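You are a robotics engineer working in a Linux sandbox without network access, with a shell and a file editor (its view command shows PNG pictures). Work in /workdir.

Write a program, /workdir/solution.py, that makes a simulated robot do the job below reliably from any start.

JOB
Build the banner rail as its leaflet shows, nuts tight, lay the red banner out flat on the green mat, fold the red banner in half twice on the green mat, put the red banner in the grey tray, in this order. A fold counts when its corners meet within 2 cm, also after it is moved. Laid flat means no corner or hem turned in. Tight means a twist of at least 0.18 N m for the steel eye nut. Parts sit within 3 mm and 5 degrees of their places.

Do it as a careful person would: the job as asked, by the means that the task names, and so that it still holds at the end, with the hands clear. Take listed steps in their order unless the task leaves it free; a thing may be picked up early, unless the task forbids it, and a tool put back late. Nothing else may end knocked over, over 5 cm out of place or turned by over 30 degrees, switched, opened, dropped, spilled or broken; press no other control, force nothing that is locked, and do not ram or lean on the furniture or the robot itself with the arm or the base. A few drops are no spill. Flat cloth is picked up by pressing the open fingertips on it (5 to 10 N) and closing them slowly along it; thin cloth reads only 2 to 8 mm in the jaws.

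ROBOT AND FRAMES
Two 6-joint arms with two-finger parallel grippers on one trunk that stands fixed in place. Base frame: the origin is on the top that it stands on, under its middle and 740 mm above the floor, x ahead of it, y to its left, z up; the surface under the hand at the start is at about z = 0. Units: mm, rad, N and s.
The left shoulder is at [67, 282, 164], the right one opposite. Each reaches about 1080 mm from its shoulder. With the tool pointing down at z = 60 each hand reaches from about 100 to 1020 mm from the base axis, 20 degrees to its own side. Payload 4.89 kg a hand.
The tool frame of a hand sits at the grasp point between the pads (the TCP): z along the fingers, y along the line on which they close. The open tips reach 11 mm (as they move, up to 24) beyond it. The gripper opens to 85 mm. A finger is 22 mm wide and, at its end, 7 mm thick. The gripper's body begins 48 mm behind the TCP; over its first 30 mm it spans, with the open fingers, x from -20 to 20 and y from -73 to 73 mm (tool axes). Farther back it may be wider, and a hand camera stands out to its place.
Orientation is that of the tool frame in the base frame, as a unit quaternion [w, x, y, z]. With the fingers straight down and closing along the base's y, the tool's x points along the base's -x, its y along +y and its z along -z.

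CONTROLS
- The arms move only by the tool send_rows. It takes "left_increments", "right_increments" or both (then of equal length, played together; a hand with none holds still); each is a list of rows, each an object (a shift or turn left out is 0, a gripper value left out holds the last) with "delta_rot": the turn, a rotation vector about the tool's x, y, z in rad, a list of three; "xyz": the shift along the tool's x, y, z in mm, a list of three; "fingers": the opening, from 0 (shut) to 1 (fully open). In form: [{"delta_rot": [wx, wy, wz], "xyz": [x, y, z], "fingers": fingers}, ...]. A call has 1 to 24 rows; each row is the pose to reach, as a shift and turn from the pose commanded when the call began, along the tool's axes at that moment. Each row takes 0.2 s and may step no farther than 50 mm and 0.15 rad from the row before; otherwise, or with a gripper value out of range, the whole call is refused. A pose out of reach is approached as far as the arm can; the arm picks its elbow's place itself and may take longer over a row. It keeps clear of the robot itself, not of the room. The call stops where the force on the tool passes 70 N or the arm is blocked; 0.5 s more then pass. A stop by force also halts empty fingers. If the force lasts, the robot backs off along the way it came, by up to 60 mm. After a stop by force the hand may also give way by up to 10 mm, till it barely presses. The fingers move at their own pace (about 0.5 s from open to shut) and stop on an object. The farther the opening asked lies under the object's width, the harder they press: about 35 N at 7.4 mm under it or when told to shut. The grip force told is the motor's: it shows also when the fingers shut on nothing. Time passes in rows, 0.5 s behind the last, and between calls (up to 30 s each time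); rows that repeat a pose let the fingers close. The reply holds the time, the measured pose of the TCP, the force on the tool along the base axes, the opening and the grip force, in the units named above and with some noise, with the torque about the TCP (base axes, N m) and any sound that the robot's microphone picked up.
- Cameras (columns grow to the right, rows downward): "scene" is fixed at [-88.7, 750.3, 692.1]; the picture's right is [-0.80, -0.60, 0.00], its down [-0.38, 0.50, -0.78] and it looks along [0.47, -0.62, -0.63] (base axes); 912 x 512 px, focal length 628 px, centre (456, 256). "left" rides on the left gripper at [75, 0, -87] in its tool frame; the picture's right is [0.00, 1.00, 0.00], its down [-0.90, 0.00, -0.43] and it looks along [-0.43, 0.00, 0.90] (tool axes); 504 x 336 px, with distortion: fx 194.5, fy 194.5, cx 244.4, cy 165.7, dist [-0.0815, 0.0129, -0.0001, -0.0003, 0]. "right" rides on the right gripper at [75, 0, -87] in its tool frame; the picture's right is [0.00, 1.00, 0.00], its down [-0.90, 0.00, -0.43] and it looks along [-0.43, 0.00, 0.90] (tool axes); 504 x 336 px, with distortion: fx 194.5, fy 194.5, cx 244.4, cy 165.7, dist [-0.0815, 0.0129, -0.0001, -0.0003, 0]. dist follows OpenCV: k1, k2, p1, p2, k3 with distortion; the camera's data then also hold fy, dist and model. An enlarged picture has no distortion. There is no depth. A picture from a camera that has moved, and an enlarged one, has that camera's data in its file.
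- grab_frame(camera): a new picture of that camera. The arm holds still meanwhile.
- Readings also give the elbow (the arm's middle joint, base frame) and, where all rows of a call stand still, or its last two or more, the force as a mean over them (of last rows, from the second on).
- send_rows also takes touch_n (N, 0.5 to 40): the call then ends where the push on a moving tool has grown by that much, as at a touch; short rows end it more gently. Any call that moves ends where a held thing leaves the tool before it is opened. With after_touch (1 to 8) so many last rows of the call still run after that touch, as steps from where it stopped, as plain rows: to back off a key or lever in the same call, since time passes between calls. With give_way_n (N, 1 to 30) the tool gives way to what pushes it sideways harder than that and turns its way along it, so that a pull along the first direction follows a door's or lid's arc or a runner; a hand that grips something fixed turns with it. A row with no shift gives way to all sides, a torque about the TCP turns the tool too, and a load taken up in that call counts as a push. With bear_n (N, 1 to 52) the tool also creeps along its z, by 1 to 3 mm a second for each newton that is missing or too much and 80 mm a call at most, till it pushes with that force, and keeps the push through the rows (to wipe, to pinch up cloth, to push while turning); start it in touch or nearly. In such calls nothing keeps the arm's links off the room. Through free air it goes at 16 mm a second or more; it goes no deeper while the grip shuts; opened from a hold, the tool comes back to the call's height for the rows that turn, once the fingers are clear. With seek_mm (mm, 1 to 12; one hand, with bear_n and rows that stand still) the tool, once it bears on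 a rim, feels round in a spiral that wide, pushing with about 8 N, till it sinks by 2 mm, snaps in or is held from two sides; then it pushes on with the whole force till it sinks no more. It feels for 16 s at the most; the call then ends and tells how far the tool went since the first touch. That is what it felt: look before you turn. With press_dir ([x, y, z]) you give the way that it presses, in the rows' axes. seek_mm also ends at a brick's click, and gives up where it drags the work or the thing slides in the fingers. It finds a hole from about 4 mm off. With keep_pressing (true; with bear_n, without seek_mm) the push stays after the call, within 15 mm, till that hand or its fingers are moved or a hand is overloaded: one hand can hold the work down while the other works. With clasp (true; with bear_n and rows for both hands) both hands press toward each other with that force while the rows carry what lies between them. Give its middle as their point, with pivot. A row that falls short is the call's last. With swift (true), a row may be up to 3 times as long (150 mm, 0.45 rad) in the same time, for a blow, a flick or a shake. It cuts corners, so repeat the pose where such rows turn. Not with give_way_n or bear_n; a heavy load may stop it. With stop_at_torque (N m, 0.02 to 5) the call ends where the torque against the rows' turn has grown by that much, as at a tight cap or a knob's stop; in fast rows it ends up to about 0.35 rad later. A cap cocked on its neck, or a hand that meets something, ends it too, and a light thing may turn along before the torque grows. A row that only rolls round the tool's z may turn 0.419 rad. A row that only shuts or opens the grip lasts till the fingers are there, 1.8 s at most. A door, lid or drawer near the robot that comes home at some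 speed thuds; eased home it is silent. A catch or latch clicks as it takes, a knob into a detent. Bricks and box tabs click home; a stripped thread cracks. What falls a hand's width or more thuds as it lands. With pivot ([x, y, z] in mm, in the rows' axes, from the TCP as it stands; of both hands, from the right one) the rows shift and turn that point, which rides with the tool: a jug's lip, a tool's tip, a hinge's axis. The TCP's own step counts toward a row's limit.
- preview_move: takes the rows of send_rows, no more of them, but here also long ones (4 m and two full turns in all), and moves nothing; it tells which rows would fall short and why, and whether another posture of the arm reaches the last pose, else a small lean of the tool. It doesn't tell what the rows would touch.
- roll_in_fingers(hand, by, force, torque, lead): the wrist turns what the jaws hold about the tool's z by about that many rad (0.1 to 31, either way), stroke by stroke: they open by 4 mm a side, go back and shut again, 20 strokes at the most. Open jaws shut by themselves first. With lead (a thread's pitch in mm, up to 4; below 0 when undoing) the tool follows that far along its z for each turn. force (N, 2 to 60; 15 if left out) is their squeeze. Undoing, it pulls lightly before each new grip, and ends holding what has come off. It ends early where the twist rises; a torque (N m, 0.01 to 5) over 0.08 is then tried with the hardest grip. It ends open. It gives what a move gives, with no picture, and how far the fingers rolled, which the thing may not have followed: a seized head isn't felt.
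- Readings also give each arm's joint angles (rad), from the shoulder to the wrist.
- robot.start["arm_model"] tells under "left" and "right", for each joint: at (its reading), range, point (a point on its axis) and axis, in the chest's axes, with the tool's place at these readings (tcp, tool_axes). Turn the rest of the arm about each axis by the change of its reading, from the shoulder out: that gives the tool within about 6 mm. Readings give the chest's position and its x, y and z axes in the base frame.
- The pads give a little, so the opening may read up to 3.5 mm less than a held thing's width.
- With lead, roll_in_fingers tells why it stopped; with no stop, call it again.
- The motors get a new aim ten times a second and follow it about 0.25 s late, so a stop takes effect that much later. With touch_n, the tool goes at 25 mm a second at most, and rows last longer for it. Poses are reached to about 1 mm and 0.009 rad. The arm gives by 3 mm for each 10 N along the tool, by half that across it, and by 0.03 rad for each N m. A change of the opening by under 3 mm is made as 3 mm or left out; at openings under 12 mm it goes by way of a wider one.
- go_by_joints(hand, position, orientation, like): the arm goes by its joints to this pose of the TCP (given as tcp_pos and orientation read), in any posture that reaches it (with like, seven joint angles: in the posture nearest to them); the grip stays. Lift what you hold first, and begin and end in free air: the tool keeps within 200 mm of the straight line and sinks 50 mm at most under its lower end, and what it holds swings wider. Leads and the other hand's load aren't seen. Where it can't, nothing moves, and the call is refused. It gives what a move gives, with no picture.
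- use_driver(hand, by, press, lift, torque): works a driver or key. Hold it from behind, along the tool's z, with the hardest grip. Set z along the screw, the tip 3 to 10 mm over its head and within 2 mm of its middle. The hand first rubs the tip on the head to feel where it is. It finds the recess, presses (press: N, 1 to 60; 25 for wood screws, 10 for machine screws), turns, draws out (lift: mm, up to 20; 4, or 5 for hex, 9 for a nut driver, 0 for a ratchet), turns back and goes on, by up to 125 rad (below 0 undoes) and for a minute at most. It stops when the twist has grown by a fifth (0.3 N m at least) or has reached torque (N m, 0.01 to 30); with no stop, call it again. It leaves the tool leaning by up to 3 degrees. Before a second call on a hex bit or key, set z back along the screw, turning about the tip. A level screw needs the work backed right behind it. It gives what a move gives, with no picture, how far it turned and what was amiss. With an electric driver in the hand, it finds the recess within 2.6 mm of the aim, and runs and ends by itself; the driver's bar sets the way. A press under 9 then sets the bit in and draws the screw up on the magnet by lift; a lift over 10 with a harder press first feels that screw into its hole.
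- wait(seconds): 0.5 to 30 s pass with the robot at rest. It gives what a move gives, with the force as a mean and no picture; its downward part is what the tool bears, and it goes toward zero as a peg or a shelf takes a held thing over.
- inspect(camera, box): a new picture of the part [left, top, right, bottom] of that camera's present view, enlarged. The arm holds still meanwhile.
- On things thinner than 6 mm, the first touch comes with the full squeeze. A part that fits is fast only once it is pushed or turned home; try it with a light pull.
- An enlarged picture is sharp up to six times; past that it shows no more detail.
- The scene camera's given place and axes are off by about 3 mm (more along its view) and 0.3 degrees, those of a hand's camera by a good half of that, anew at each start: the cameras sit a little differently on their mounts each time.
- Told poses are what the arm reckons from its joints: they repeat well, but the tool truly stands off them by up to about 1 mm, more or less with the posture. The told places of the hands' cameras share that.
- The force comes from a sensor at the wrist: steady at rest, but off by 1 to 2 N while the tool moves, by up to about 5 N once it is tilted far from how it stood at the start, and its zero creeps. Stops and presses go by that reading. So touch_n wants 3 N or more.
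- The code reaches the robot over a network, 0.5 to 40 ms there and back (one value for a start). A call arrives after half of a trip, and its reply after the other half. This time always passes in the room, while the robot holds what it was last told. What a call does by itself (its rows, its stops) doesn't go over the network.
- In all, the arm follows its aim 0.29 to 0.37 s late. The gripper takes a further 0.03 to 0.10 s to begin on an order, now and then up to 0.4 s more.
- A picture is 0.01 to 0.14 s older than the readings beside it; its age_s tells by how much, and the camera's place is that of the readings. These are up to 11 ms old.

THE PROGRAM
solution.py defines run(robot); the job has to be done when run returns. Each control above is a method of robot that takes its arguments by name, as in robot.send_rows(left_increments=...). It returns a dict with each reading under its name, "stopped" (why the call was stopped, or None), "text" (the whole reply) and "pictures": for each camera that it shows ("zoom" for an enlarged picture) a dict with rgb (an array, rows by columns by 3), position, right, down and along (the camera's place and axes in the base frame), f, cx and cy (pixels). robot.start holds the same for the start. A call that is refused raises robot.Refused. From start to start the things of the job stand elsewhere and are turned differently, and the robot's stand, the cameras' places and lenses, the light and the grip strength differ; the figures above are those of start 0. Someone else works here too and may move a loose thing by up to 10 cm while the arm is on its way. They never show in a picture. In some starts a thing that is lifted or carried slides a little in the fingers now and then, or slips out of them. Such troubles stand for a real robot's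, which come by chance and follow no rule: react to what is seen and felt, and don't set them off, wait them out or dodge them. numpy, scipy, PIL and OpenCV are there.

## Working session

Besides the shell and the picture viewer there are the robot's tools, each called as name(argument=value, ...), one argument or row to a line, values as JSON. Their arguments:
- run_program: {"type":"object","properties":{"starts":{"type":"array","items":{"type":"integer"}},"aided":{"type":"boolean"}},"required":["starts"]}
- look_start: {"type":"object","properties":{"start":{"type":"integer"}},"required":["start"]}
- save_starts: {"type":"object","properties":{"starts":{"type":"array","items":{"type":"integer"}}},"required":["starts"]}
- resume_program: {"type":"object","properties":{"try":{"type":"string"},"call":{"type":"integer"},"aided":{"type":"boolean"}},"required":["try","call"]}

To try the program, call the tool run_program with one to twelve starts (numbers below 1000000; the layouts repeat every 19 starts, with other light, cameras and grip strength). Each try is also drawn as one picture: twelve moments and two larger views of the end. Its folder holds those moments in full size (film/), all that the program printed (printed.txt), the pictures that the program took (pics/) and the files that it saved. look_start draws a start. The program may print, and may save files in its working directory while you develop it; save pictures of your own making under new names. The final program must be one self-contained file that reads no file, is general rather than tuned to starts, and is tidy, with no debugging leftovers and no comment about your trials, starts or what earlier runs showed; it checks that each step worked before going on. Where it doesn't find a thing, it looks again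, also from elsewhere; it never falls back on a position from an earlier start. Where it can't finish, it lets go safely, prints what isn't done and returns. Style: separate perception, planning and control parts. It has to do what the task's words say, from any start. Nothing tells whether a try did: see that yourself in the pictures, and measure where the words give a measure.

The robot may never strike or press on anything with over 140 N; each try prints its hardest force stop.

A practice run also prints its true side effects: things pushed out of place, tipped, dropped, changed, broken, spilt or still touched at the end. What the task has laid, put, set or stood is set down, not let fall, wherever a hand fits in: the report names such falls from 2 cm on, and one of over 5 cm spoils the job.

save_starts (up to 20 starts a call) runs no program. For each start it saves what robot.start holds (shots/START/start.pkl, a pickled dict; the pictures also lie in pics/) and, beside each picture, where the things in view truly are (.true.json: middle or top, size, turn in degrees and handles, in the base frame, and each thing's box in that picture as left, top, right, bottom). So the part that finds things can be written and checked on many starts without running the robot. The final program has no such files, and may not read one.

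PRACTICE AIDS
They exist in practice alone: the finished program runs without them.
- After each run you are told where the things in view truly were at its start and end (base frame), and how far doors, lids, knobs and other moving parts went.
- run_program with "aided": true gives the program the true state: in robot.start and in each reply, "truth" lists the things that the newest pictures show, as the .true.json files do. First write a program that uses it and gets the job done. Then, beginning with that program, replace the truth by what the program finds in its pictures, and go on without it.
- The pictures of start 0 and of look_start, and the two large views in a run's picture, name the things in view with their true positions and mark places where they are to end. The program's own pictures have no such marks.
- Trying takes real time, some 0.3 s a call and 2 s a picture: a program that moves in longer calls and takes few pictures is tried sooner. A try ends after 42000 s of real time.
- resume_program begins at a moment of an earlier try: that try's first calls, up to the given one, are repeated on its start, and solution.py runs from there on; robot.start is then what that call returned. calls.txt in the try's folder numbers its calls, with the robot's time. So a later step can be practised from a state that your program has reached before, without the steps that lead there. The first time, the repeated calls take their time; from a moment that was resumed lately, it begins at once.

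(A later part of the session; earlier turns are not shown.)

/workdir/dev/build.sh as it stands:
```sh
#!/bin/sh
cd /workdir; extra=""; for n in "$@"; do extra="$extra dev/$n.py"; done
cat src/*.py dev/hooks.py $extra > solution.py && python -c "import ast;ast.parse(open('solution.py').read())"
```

```bash
cd /workdir; rm -rf /tmp/src_v14; cp -r src /tmp/src_v14; dev/build.sh f2 v4 v6 f4; ls dev
```

```text
an1.py
an10.py
an11.py
an12.py
an13.py
an14.py
an15.py
an16.py
an2.py
an3.py
an4.py
an5.py
an6.py
an7.py
an8.py
an9.py
base0.py
bg.sh
build.sh
c1.py
c2.py
c3.py
c4.py
c5.py
camoff.py
cast.py
cast2.py
cast3.py
cl.py
cu.py
cv.py
devlib.py
dr.py
du.py
e2.py
e3.py
e4.py
e5.py
e6.py
e7.py
e8.py
e9.py
eh.py
f1.py
f2.py
f2a.py
f3.py
f4.py
fe.py
fp.py
fq.py
fr.py
fv.py
fw.py
fx.py
g1.py
g2.py
g3.py
g4.py
g5.py
g6.py
g7.py
g8.py
g8_047.py
g8_048.py
g8_049.py
g8_050.py
g8_052.py
g8_053.py
g8_054.py
g8_hem.py
g8_spine2.py
g9.py
glib.py
gm.sh
hooks.py
hp.py
last.sh
lib.py
mk.sh
mock.py
mp.py
n1.py
n2.py
n3.py
n4.py
n5.py
p1.py
p2.py
p3.py
pk.py
probe.py
pv.py
r1.py
r2.py
rp.py
rq.py
rs.py
s1.py
s2.py
s3.py
s4.py
s5.py
sc.py
sheet.py
sim.py
sk.py
sp.py
sq.py
st.py
studpics.py
sv.py
sv2.py
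t1.py
t2.py
t3.py
t4.py
t5.py
t6.py
t7.py
t8.py
t9.py
tc1.py
tf.py
th.py
th2.py
tk.py
tm.py
tq.py
tr.py
ts.py
ts2.py
ts3.py
tt1.py
tt2.py
tz.py
u0.py
u1.py
u2.py
u3.py
ulib.py
v1.py
v2.py
v3.py
v4.py
v5.py
v6.py
w1.py
wbtest.py
```

run_program(
  starts=[426,413,422,410,100,381,427,428,429,430,431,432],
  aided=true,
)

```text
start 426: the program ran to its end; ended at 828 s after 576 calls; force stops 0; side effects: none; picture: runs/102_start426/film.png
truly, at the start (base frame, mm): black clamp strip middle [250.0, 261.0, 5.0], turned 8.0 degrees; white nylon spacer middle [67.0, 291.0, 5.0], turned 27.0 degrees; white nylon spacer middle [261.0, 424.0, 5.0], turned 77.0 degrees; steel eye nut middle [275.0, 364.0, 8.0], turned -162.0 degrees; steel eye nut middle [355.0, 340.0, 8.0], turned 119.0 degrees; red banner middle [389.0, -201.0, 25.0], its own corners [[265.0, -253.0, 4.0], [372.0, -256.0, 4.0], [490.0, -324.0, 4.0], [447.0, -146.0, 5.0]], 25% lying open; green mat top [322.0, -150.0, 3.0], turned -90.0 degrees; banner rail leaflet middle [594.0, 150.0, 133.0], turned -90.0 degrees
truly, at the end (base frame, mm): black clamp strip middle [322.0, 186.0, 28.0], turned 0.0 degrees; white nylon spacer middle [207.0, 185.0, 38.0], turned -70.0 degrees; white nylon spacer middle [437.0, 186.0, 38.0], turned 15.0 degrees; steel eye nut middle [437.0, 186.0, 63.0], turned -179.0 degrees; steel eye nut middle [207.0, 186.0, 63.0], turned -178.0 degrees; red banner middle [317.0, -273.0, 15.0], its own corners [[392.0, -223.0, 28.0], [316.0, -130.0, 9.0], [338.0, -166.0, 4.0], [399.0, -249.0, 23.0]], 26% lying open; green mat top [322.0, -150.0, 3.0], turned -90.0 degrees; grey tray top [381.0, -557.0, 4.0], turned -86.0 degrees; banner rail middle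 [322.0, 186.0, 29.0], turned 0.0 degrees; banner rail leaflet middle [594.0, 150.0, 133.0], turned -90.0 degrees

start 413: the program ran to its end; ended at 528 s after 322 calls; force stops 0; side effects: none; picture: runs/102_start413/film.png
truly, at the start (base frame, mm): black clamp strip middle [323.0, 244.0, 5.0], turned -1.0 degrees; white nylon spacer middle [51.0, 286.0, 5.0], turned 14.0 degrees; white nylon spacer middle [378.0, 402.0, 5.0], turned -44.0 degrees; steel eye nut middle [282.0, 403.0, 8.0], turned 101.0 degrees; steel eye nut middle [423.0, 355.0, 8.0], turned 171.0 degrees; red banner middle [326.0, -177.0, 23.0], its own corners [[211.0, -254.0, 4.0], [317.0, -257.0, 4.0], [479.0, -253.0, 4.0], [343.0, -102.0, 4.0]], 31% lying open; banner rail leaflet middle [594.0, 150.0, 133.0], turned -90.0 degrees; banner rail middle [322.0, 185.0, 29.0], turned 0.0 degrees
truly, at the end (base frame, mm): black clamp strip middle [320.0, 185.0, 28.0], turned 0.0 degrees; white nylon spacer middle [436.0, 185.0, 38.0], turned -102.0 degrees; steel eye nut middle [436.0, 185.0, 63.0], turned -3.0 degrees; steel eye nut middle [206.0, 185.0, 63.0], turned -3.0 degrees; red banner middle [387.0, -599.0, 10.0], its own corners [[487.0, -669.0, 10.0], [486.0, -668.0, 5.0], [487.0, -668.0, 7.0], [480.0, -674.0, 8.0]], 26% lying open; green mat top [322.0, -150.0, 3.0], turned -90.0 degrees; grey tray top [358.0, -594.0, 4.0], turned -96.0 degrees; banner rail middle [321.0, 185.0, 29.0], turned 0.0 degrees; grey tray middle [358.0, -594.0, 18.0], turned -96.0 degrees; banner rail leaflet middle [594.0, 150.0, 133.0], turned -90.0 degrees

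start 422: the program ran to its end; ended at 662 s after 414 calls; force stops 0; side effects: banner is still touched; picture: runs/102_start422/film.png
truly, at the start (base frame, mm): black clamp strip middle [284.0, 264.0, 5.0], turned 1.0 degrees; white nylon spacer middle [188.0, 314.0, 5.0], turned 52.0 degrees; white nylon spacer middle [377.0, 425.0, 5.0], turned -130.0 degrees; steel eye nut middle [263.0, 392.0, 8.0], turned 166.0 degrees; steel eye nut middle [450.0, 377.0, 8.0], turned 155.0 degrees; red banner middle [323.0, -114.0, 22.0], its own corners [[215.0, -198.0, 4.0], [311.0, -188.0, 4.0], [486.0, -181.0, 4.0], [342.0, -17.0, 4.0]], 33% lying open; grey tray top [346.0, -604.0, 4.0], turned -77.0 degrees; banner rail leaflet middle [600.0, 178.0, 133.0], turned -91.0 degrees; banner rail middle [322.0, 185.0, 29.0], turned 0.0 degrees
truly, at the end (base frame, mm): black clamp strip middle [323.0, 185.0, 28.0], turned 0.0 degrees; steel eye nut middle [437.0, 185.0, 63.0], turned -4.0 degrees; steel eye nut middle [207.0, 185.0, 63.0], turned 0.0 degrees; red banner middle [406.0, -142.0, 10.0], its own corners [[392.0, 40.0, 8.0], [386.0, 67.0, 4.0], [272.0, -268.0, 21.0], [499.0, -313.0, 4.0]], 57% lying open; green mat top [322.0, -150.0, 3.0], turned -90.0 degrees; grey tray top [346.0, -604.0, 4.0], turned -77.0 degrees; banner rail middle [323.0, 185.0, 29.0], turned 0.0 degrees; banner rail leaflet middle [600.0, 178.0, 133.0], turned -91.0 degrees; grey tray middle [346.0, -604.0, 18.0], turned -77.0 degrees

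start 410: the program ran to its end; ended at 660 s after 407 calls; force stops 0; side effects: none; picture: runs/102_start410/film.png
truly, at the start (base frame, mm): black clamp strip middle [342.0, 320.0, 5.0], turned 4.0 degrees; white nylon spacer middle [219.0, 421.0, 5.0], turned -105.0 degrees; white nylon spacer middle [376.0, 406.0, 5.0], turned -48.0 degrees; steel eye nut middle [328.0, 385.0, 8.0], turned 74.0 degrees; steel eye nut middle [450.0, 418.0, 8.0], turned -160.0 degrees; red banner middle [399.0, -164.0, 27.0], its own corners [[324.0, -252.0, 4.0], [410.0, -221.0, 4.0], [537.0, -193.0, 4.0], [370.0, -95.0, 33.0]], 21% lying open; green mat top [372.0, -100.0, 3.0], turned -90.0 degrees; grey tray top [443.0, -545.0, 4.0], turned -91.0 degrees; banner rail leaflet middle [644.0, 200.0, 133.0], turned -90.0 degrees; banner rail middle [372.0, 235.0, 29.0], turned 0.0 degrees
truly, at the end (base frame, mm): black clamp strip middle [372.0, 236.0, 28.0], turned 0.0 degrees; white nylon spacer middle [487.0, 235.0, 38.0], turned 165.0 degrees; white nylon spacer middle [257.0, 236.0, 38.0], turned -106.0 degrees; steel eye nut middle [256.0, 236.0, 63.0], turned 0.0 degrees; steel eye nut middle [486.0, 235.0, 63.0], turned -2.0 degrees; red banner middle [313.0, -72.0, 8.0], its own corners [[251.0, -178.0, 5.0], [249.0, -173.0, 5.0], [255.0, -184.0, 11.0], [257.0, -178.0, 4.0]], 27% lying open; green mat top [372.0, -100.0, 3.0], turned -90.0 degrees; grey tray top [443.0, -545.0, 4.0], turned -91.0 degrees; banner rail middle [371.0, 236.0, 29.0], turned 0.0 degrees; banner rail leaflet middle [644.0, 200.0, 133.0], turned -90.0 degrees; grey tray middle [443.0, -545.0, 18.0], turned -91.0 degrees

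start 100: the program ran to its end; ended at 651 s after 432 calls; force stops 0; side effects: none; picture: runs/102_start100/film.png
truly, at the start (base frame, mm): black clamp strip middle [384.0, 306.0, 5.0], turned 0.0 degrees; white nylon spacer middle [284.0, 445.0, 5.0], turned 137.0 degrees; white nylon spacer middle [442.0, 401.0, 5.0], turned 87.0 degrees; steel eye nut middle [171.0, 362.0, 8.0], turned -104.0 degrees; steel eye nut middle [281.0, 382.0, 8.0], turned -63.0 degrees; red banner middle [353.0, -125.0, 26.0], its own corners [[233.0, -179.0, 4.0], [344.0, -186.0, 4.0], [462.0, -229.0, 18.0], [304.0, -120.0, 53.0]], 21% lying open; green mat top [372.0, -100.0, 3.0], turned -90.0 degrees; grey tray top [332.0, -533.0, 4.0], turned -93.0 degrees; banner rail leaflet middle [648.0, 210.0, 133.0], turned -90.0 degrees; banner rail middle [372.0, 235.0, 29.0], turned 0.0 degrees
truly, at the end (base frame, mm): black clamp strip middle [372.0, 236.0, 28.0], turned 0.0 degrees; white nylon spacer middle [487.0, 236.0, 38.0], turned 66.0 degrees; white nylon spacer middle [257.0, 235.0, 38.0], turned 40.0 degrees; steel eye nut middle [486.0, 235.0, 63.0], turned -1.0 degrees; steel eye nut middle [257.0, 236.0, 63.0], turned 179.0 degrees; red banner middle [359.0, -538.0, 9.0], its own corners [[467.0, -594.0, 14.0], [465.0, -596.0, 5.0], [465.0, -598.0, 6.0], [460.0, -605.0, 6.0]], 26% lying open; green mat top [372.0, -100.0, 3.0], turned -90.0 degrees; grey tray top [332.0, -533.0, 4.0], turned -93.0 degrees; banner rail middle [372.0, 235.0, 29.0], turned 0.0 degrees; grey tray middle [332.0, -533.0, 18.0], turned -93.0 degrees; banner rail leaflet middle [648.0, 210.0, 133.0], turned -90.0 degrees

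start 381: the program ran to its end; ended at 643 s after 412 calls; force stops 0; side effects: none; picture: runs/102_start381/film.png
truly, at the start (base frame, mm): black clamp strip middle [274.0, 326.0, 5.0], turned 2.0 degrees; white nylon spacer middle [481.0, 351.0, 5.0], turned 51.0 degrees; white nylon spacer middle [385.0, 391.0, 5.0], turned -67.0 degrees; steel eye nut middle [201.0, 441.0, 8.0], turned -91.0 degrees; steel eye nut middle [267.0, 393.0, 8.0], turned -107.0 degrees; red banner middle [366.0, -69.0, 24.0], its own corners [[283.0, -182.0, 4.0], [388.0, -138.0, 4.0], [530.0, -93.0, 4.0], [363.0, -4.0, 37.0]], 23% lying open; green mat top [372.0, -100.0, 3.0], turned -90.0 degrees; grey tray top [387.0, -535.0, 4.0], turned -96.0 degrees; banner rail leaflet middle [648.0, 215.0, 133.0], turned -91.0 degrees; banner rail middle [372.0, 235.0, 29.0], turned 0.0 degrees
truly, at the end (base frame, mm): black clamp strip middle [371.0, 235.0, 28.0], turned 0.0 degrees; white nylon spacer middle [256.0, 236.0, 38.0], turned 2.0 degrees; white nylon spacer middle [486.0, 236.0, 38.0], turned -120.0 degrees; steel eye nut middle [486.0, 235.0, 63.0], turned 1.0 degrees; steel eye nut middle [256.0, 236.0, 63.0], turned -2.0 degrees; red banner middle [416.0, -546.0, 8.0], its own corners [[525.0, -600.0, 11.0], [523.0, -605.0, 5.0], [523.0, -607.0, 6.0], [518.0, -610.0, 7.0]], 26% lying open; green mat top [372.0, -100.0, 3.0], turned -90.0 degrees; grey tray top [387.0, -535.0, 4.0], turned -96.0 degrees; banner rail middle [371.0, 236.0, 29.0], turned 0.0 degrees; grey tray middle [387.0, -535.0, 18.0], turned -96.0 degrees; banner rail leaflet middle [648.0, 215.0, 133.0], turned -91.0 degrees

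start 427: the program ran to its end; ended at 565 s after 357 calls; force stops 0; side effects: none; picture: runs/102_start427/film.png
truly, at the start (base frame, mm): black clamp strip middle [335.0, 309.0, 5.0], turned 5.0 degrees; white nylon spacer middle [228.0, 432.0, 5.0], turned 68.0 degrees; white nylon spacer middle [340.0, 411.0, 5.0], turned 73.0 degrees; steel eye nut middle [478.0, 378.0, 8.0], turned -180.0 degrees; steel eye nut middle [388.0, 449.0, 8.0], turned -36.0 degrees; red banner middle [359.0, -37.0, 25.0], its own corners [[294.0, -137.0, 4.0], [380.0, -95.0, 4.0], [520.0, -39.0, 22.0], [330.0, -47.0, 69.0]], 22% lying open; green mat top [372.0, -100.0, 3.0], turned -90.0 degrees; grey tray top [382.0, -515.0, 4.0], turned -91.0 degrees; banner rail leaflet middle [644.0, 200.0, 133.0], turned -90.0 degrees; banner rail middle [372.0, 235.0, 29.0], turned 0.0 degrees
truly, at the end (base frame, mm): black clamp strip middle [372.0, 236.0, 28.0], turned 0.0 degrees; white nylon spacer middle [257.0, 236.0, 38.0], turned 15.0 degrees; steel eye nut middle [256.0, 236.0, 63.0], turned -2.0 degrees; steel eye nut middle [486.0, 235.0, 63.0], turned -2.0 degrees; red banner middle [407.0, -515.0, 10.0], its own corners [[520.0, -560.0, 12.0], [517.0, -565.0, 5.0], [518.0, -565.0, 7.0], [513.0, -572.0, 13.0]], 25% lying open; green mat top [372.0, -100.0, 3.0], turned -90.0 degrees; grey tray top [382.0, -515.0, 4.0], turned -91.0 degrees; banner rail middle [372.0, 235.0, 29.0], turned 0.0 degrees; grey tray middle [382.0, -515.0, 18.0], turned -91.0 degrees; banner rail leaflet middle [644.0, 200.0, 133.0], turned -90.0 degrees

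start 428: the program ran to its end; ended at 671 s after 410 calls; force stops 0; side effects: none; picture: runs/102_start428/film.png
truly, at the start (base frame, mm): black clamp strip middle [373.0, 311.0, 5.0], turned -3.0 degrees; white nylon spacer middle [296.0, 388.0, 5.0], turned -124.0 degrees; white nylon spacer middle [523.0, 387.0, 5.0], turned 88.0 degrees; steel eye nut middle [79.0, 264.0, 8.0], turned -94.0 degrees; steel eye nut middle [383.0, 373.0, 8.0], turned -99.0 degrees; red banner middle [320.0, -47.0, 24.0], its own corners [[256.0, -169.0, 4.0], [353.0, -109.0, 8.0], [435.0, -65.0, 4.0], [280.0, 10.0, 51.0]], 22% lying open; green mat top [372.0, -100.0, 3.0], turned -90.0 degrees; grey tray top [331.0, -548.0, 4.0], turned -96.0 degrees; banner rail leaflet middle [646.0, 218.0, 133.0], turned -89.0 degrees; banner rail middle [372.0, 235.0, 29.0], turned 0.0 degrees
truly, at the end (base frame, mm): black clamp strip middle [373.0, 235.0, 28.0], turned 0.0 degrees; white nylon spacer middle [487.0, 235.0, 38.0], turned 37.0 degrees; steel eye nut middle [257.0, 235.0, 63.0], turned -3.0 degrees; steel eye nut middle [487.0, 235.0, 63.0], turned -1.0 degrees; red banner middle [315.0, -72.0, 8.0], its own corners [[249.0, -177.0, 8.0], [246.0, -170.0, 12.0], [254.0, -180.0, 11.0], [256.0, -176.0, 5.0]], 27% lying open; green mat top [372.0, -100.0, 3.0], turned -90.0 degrees; banner rail middle [372.0, 235.0, 29.0], turned 0.0 degrees; grey tray middle [331.0, -548.0, 18.0], turned -96.0 degrees; banner rail leaflet middle [646.0, 218.0, 133.0], turned -89.0 degrees

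start 429: the program ran to its end; ended at 620 s after 384 calls; force stops 0; side effects: none; picture: runs/102_start429/film.png
truly, at the start (base frame, mm): black clamp strip middle [342.0, 320.0, 5.0], turned 4.0 degrees; white nylon spacer middle [219.0, 421.0, 5.0], turned -105.0 degrees; white nylon spacer middle [376.0, 406.0, 5.0], turned -48.0 degrees; steel eye nut middle [328.0, 385.0, 8.0], turned 74.0 degrees; steel eye nut middle [450.0, 418.0, 8.0], turned -160.0 degrees; red banner middle [399.0, -164.0, 27.0], its own corners [[323.0, -252.0, 4.0], [410.0, -221.0, 4.0], [537.0, -193.0, 4.0], [370.0, -95.0, 33.0]], 21% lying open; green mat top [372.0, -100.0, 3.0], turned -90.0 degrees; grey tray top [443.0, -546.0, 4.0], turned -91.0 degrees; banner rail leaflet middle [644.0, 200.0, 133.0], turned -90.0 degrees; banner rail middle [372.0, 235.0, 29.0], turned 0.0 degrees
truly, at the end (base frame, mm): black clamp strip middle [372.0, 236.0, 28.0], turned 0.0 degrees; steel eye nut middle [257.0, 236.0, 63.0], turned 1.0 degrees; steel eye nut middle [487.0, 235.0, 63.0], turned 0.0 degrees; red banner middle [472.0, -547.0, 9.0], its own corners [[580.0, -602.0, 11.0], [580.0, -604.0, 5.0], [581.0, -607.0, 6.0], [573.0, -611.0, 11.0]], 26% lying open; green mat top [372.0, -100.0, 3.0], turned -90.0 degrees; grey tray top [443.0, -546.0, 4.0], turned -91.0 degrees; banner rail middle [372.0, 235.0, 29.0], turned 0.0 degrees; grey tray middle [443.0, -546.0, 18.0], turned -91.0 degrees; banner rail leaflet middle [644.0, 200.0, 133.0], turned -90.0 degrees

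start 430: the program ran to its end; ended at 541 s after 334 calls; force stops 0; side effects: none; picture: runs/102_start430/film.png
truly, at the start (base frame, mm): black clamp strip middle [364.0, 271.0, 5.0], turned -1.0 degrees; white nylon spacer middle [446.0, 372.0, 5.0], turned 63.0 degrees; white nylon spacer middle [176.0, 391.0, 5.0], turned -85.0 degrees; steel eye nut middle [37.0, 172.0, 8.0], turned -7.0 degrees; steel eye nut middle [375.0, 348.0, 8.0], turned 125.0 degrees; red banner middle [367.0, -94.0, 25.0], its own corners [[288.0, -198.0, 4.0], [391.0, -157.0, 4.0], [525.0, -120.0, 6.0], [369.0, -22.0, 29.0]], 23% lying open; green mat top [372.0, -150.0, 3.0], turned -90.0 degrees; grey tray top [401.0, -581.0, 4.0], turned -84.0 degrees; banner rail leaflet middle [644.0, 150.0, 133.0], turned -90.0 degrees; banner rail middle [372.0, 185.0, 29.0], turned 0.0 degrees
truly, at the end (base frame, mm): black clamp strip middle [372.0, 186.0, 28.0], turned 0.0 degrees; white nylon spacer middle [257.0, 185.0, 38.0], turned -9.0 degrees; steel eye nut middle [256.0, 186.0, 63.0], turned -1.0 degrees; steel eye nut middle [486.0, 185.0, 63.0], turned -1.0 degrees; red banner middle [430.0, -580.0, 8.0], its own corners [[545.0, -621.0, 10.0], [542.0, -625.0, 5.0], [545.0, -628.0, 7.0], [540.0, -630.0, 7.0]], 26% lying open; green mat top [372.0, -150.0, 3.0], turned -90.0 degrees; grey tray top [401.0, -581.0, 4.0], turned -84.0 degrees; banner rail middle [372.0, 185.0, 29.0], turned 0.0 degrees; grey tray middle [401.0, -581.0, 18.0], turned -84.0 degrees; banner rail leaflet middle [644.0, 150.0, 133.0], turned -90.0 degrees

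start 431: the program ran to its end; ended at 604 s after 394 calls; force stops 0; side effects: none; picture: runs/102_start431/film.png
truly, at the start (base frame, mm): black clamp strip middle [297.0, 254.0, 5.0], turned 179.0 degrees; white nylon spacer middle [365.0, 319.0, 5.0], turned 155.0 degrees; white nylon spacer middle [40.0, 226.0, 5.0], turned -77.0 degrees; steel eye nut middle [259.0, 411.0, 8.0], turned 128.0 degrees; steel eye nut middle [90.0, 282.0, 8.0], turned 79.0 degrees; red banner middle [314.0, -169.0, 24.0], its own corners [[216.0, -249.0, 4.0], [309.0, -219.0, 4.0], [466.0, -239.0, 4.0], [333.0, -106.0, 39.0]], 24% lying open; green mat top [322.0, -150.0, 3.0], turned -90.0 degrees; grey tray top [319.0, -582.0, 4.0], turned -82.0 degrees; banner rail leaflet middle [594.0, 150.0, 133.0], turned -90.0 degrees; banner rail middle [322.0, 185.0, 29.0], turned 0.0 degrees
truly, at the end (base frame, mm): black clamp strip middle [321.0, 186.0, 28.0], turned 180.0 degrees; white nylon spacer middle [436.0, 185.0, 38.0], turned 80.0 degrees; steel eye nut middle [436.0, 185.0, 63.0], turned 1.0 degrees; steel eye nut middle [206.0, 186.0, 63.0], turned 3.0 degrees; red banner middle [349.0, -575.0, 9.0], its own corners [[460.0, -620.0, 12.0], [463.0, -617.0, 6.0], [463.0, -617.0, 8.0], [457.0, -626.0, 11.0]], 26% lying open; green mat top [322.0, -150.0, 3.0], turned -90.0 degrees; grey tray top [319.0, -582.0, 4.0], turned -82.0 degrees; banner rail middle [321.0, 186.0, 29.0], turned 0.0 degrees; grey tray middle [319.0, -582.0, 18.0], turned -82.0 degrees; banner rail leaflet middle [594.0, 150.0, 133.0], turned -90.0 degrees

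start 432: the program ran to its end; ended at 512 s after 317 calls; force stops 0; side effects: none; picture: runs/102_start432/film.png
truly, at the start (base frame, mm): black clamp strip middle [323.0, 244.0, 5.0], turned -1.0 degrees; white nylon spacer middle [378.0, 402.0, 5.0], turned -44.0 degrees; steel eye nut middle [282.0, 403.0, 8.0], turned 101.0 degrees; steel eye nut middle [423.0, 355.0, 8.0], turned 171.0 degrees; red banner middle [326.0, -177.0, 23.0], its own corners [[211.0, -254.0, 4.0], [317.0, -257.0, 4.0], [479.0, -253.0, 4.0], [343.0, -102.0, 4.0]], 31% lying open; green mat top [322.0, -150.0, 3.0], turned -90.0 degrees; banner rail leaflet middle [594.0, 150.0, 133.0], turned -90.0 degrees; banner rail middle [322.0, 185.0, 29.0], turned 0.0 degrees
truly, at the end (base frame, mm): black clamp strip middle [321.0, 185.0, 28.0], turned 0.0 degrees; white nylon spacer middle [207.0, 186.0, 38.0], turned -73.0 degrees; white nylon spacer middle [437.0, 185.0, 38.0], turned -103.0 degrees; steel eye nut middle [437.0, 185.0, 63.0], turned -3.0 degrees; steel eye nut middle [207.0, 186.0, 63.0], turned -2.0 degrees; red banner middle [389.0, -600.0, 9.0], its own corners [[494.0, -658.0, 10.0], [488.0, -667.0, 5.0], [494.0, -662.0, 6.0], [487.0, -670.0, 6.0]], 26% lying open; green mat top [322.0, -150.0, 3.0], turned -90.0 degrees; grey tray top [358.0, -594.0, 4.0], turned -96.0 degrees; banner rail middle [322.0, 185.0, 29.0], turned 0.0 degrees; grey tray middle [358.0, -594.0, 18.0], turned -96.0 degrees; banner rail leaflet middle [594.0, 150.0, 133.0], turned -90.0 degrees
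```

```bash
cd /workdir; for s in 426 422 410 428; do echo == $s; grep -n "PRINT\|Error\|= RAIL" runs/102_start$s/log.txt | cut -c1-200; done; cat dev/f2.py | head -60; sed -n 1,25p dev/du.py
```

```text
== 426
63:   PRINT trying again: a move was cut short: stopped in row 4 (right hand): the held thing left the tool; the commanded pose is now the measured one
112:   PRINT trying again: the fingers missed the strip
248:   PRINT trying again: a move was cut short: stopped in row 5 (right hand): the held thing left the tool; the commanded pose is now the measured one
361:   PRINT trying again: the standing nut has slid in the fingers
379:   PRINT trying again: a move was cut short: stopped in row 5 (right hand): the held thing left the tool; the commanded pose is now the measured one
464:   = RAIL
755:   PRINT trying again: the fingers did not get the banner
775:   PRINT trying again: the fingers did not get the banner
809:    if self.state['time_s'] > LIMIT[0]: raise SystemError('dev time limit')
811:SystemError: dev time limit
== 422
144:   PRINT trying again: the fingers missed the standing nut
151:   PRINT trying again: the standing nut is no longer where it was seen
284:   = RAIL
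604:    if self.state['time_s'] > LIMIT[0]: raise SystemError('dev time limit')
606:SystemError: dev time limit
== 410
277:   = RAIL
606:    if self.state['time_s'] > LIMIT[0]: raise SystemError('dev time limit')
608:SystemError: dev time limit
== 428
275:   = RAIL
620:    if self.state['time_s'] > LIMIT[0]: raise SystemError('dev time limit')
622:SystemError: dev time limit

def print(*a, file=None):
    if file is None: log('   PRINT', *a)
    else: file.write(' '.join(map(str, a)) + '\n')
def banner():
    for t in TRUTH.get('now', []):
        if t['name']=='red banner': return t
def corners(): return np.array(banner()['own_corners'],float)
def spread():
    t=banner()
    if not t: return -1
    c=corners(); return max(norm(a-b) for a in c for b in c)
def pairs():
    t=banner()
    if not t: return -1
    c=corners(); d=lambda i,j:norm(c[i]-c[j])
    return min(max(d(0,1),d(2,3)),max(d(0,3),d(1,2)))
def logc(tag):
    t=banner()
    if t: log('   C',tag,*[f1(c).replace('.0','') for c in t['own_corners']],'open',t['lies_open'],'top',t['top_z'])
def after(owner,name,fn):
    f0=getattr(owner,name)
    def _w(*a,**k):
        r=f0(*a,**k); fn(a,r); return r
    setattr(owner,name,_w)
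def before(owner,name,fn):
    f0=getattr(owner,name)
    def _w(*a,**k):
        fn(a); return f0(*a,**k)
    setattr(owner,name,_w)
def showp(p): return '[%s %s in%.0f yaw%.2f]'%(p.hand[0],f1(p.spot),math.degrees(heading(p.inward)),p.yaw)
def _survey(a,r):
    logc('survey'); t=banner(); tag=''
    if t: tag='/S%.0f'%spread() if spread()<80 else '/P%.0f'%pairs() if pairs()<70 else '/o%.2f'%t['lies_open'] if isinstance(t['lies_open'],float) else ''
    log('   = STEP survey area %.2f%s'%(r.area/BANNER_SIZE.prod(),tag))
after(Fingers,'survey',_survey)
after(Sheet,'__init__',lambda a,r:log('   = sheet sides',f1(a[0].sides),'gaps',f1(a[0].gaps),'dents',f1(a[0].dents),'skew %.0f'%a[0].skew,*map(f1,a[0].corners)))
before(Fingers,'pinch',lambda a:log('   = pinch',*map(showp,a[1])))
after(Fingers,'pinch',lambda a,r:logc('pinched %s'%r))
before(Fingers,'unpinch',lambda a:logc('laid'))
before(Fingers,'draw_off',lambda a:logc('laid'))
before(Fingers,'back_off',lambda a:logc('laid'))
after(Folder,'find_flap',lambda a,r:log('   = flap',f1(r.origin),'half %.1f'%r.half,f1(r.places['left']),'P%.0f'%pairs()))
before(Fingers,'slide',lambda a:log('   = slide',*['%s%s+%s'%(s.hand[0],f1(s.spot),f1(s.shift)) for s in a[1]]))
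after(Spreader,'smooth',lambda a,r:r and log('   = '+a[0].tried[-1][:3].upper()))
after(Spreader,'tauten',lambda a,r:logc('taut %.0f'%r))
after(Spreader,'take_first_corner',lambda a,r:log('   = COR'))
after(Spreader,'take_opposite_corner',lambda a,r:log('   = OPP' if r else '   = NOOPP'))
after(Spreader,'take_next_corner',lambda a,r:log('   = NXT%.0f'%math.degrees(a[1].slant) if r else '   = NONXT'))
after(Spreader,'by_hem',lambda a,r:r and log('   = HEM%+d'%a[0].held_side))
after(Spreader,'look_from_left',lambda a,r:(logc('look'),r and log('   = tips',*['%s k%.1f d%.0f'%(f1(t.xy),cornerness(t),norm(at_height(t.xy,4)-a[0].fingers.tips('right'))) for t in r.tips()])))
before(Folder,'first_fold',lambda a:log('   = FLAT'))
before(Folder,'second_fold',lambda a:log('   = FOLD2'))
before(Stower,'stow',lambda a:log('   = STOW'))
after(Stower,'survey',lambda a,r:(logc('tray'),log('   = END/S%.0f'%spread())))
VERB=[0]
_c1=Arms.call
def _call2(self,control,**k):
    r=_c1(self,control,**k)
    if VERB[0] and control=='send_rows': logc('v')
import sys
L=[l.split() for l in open(sys.argv[1]+'/calls.txt')]
t=0; out=[]
for l in L:
    n,tt,c=int(l[0]),float(l[1]),l[3]
    out.append('%d:%s%.1f'%(n,{'send_rows':'','inspect':'I','preview_move':'P','grab_frame':'G'}.get(c,c),tt-t)); t=tt
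lo,hi=int(sys.argv[2]),int(sys.argv[3])
for i in range(lo-1,min(hi,len(out)),20): print('[%ss]'%L[i][1],' '.join(out[i:min(i+20,hi)]))
```

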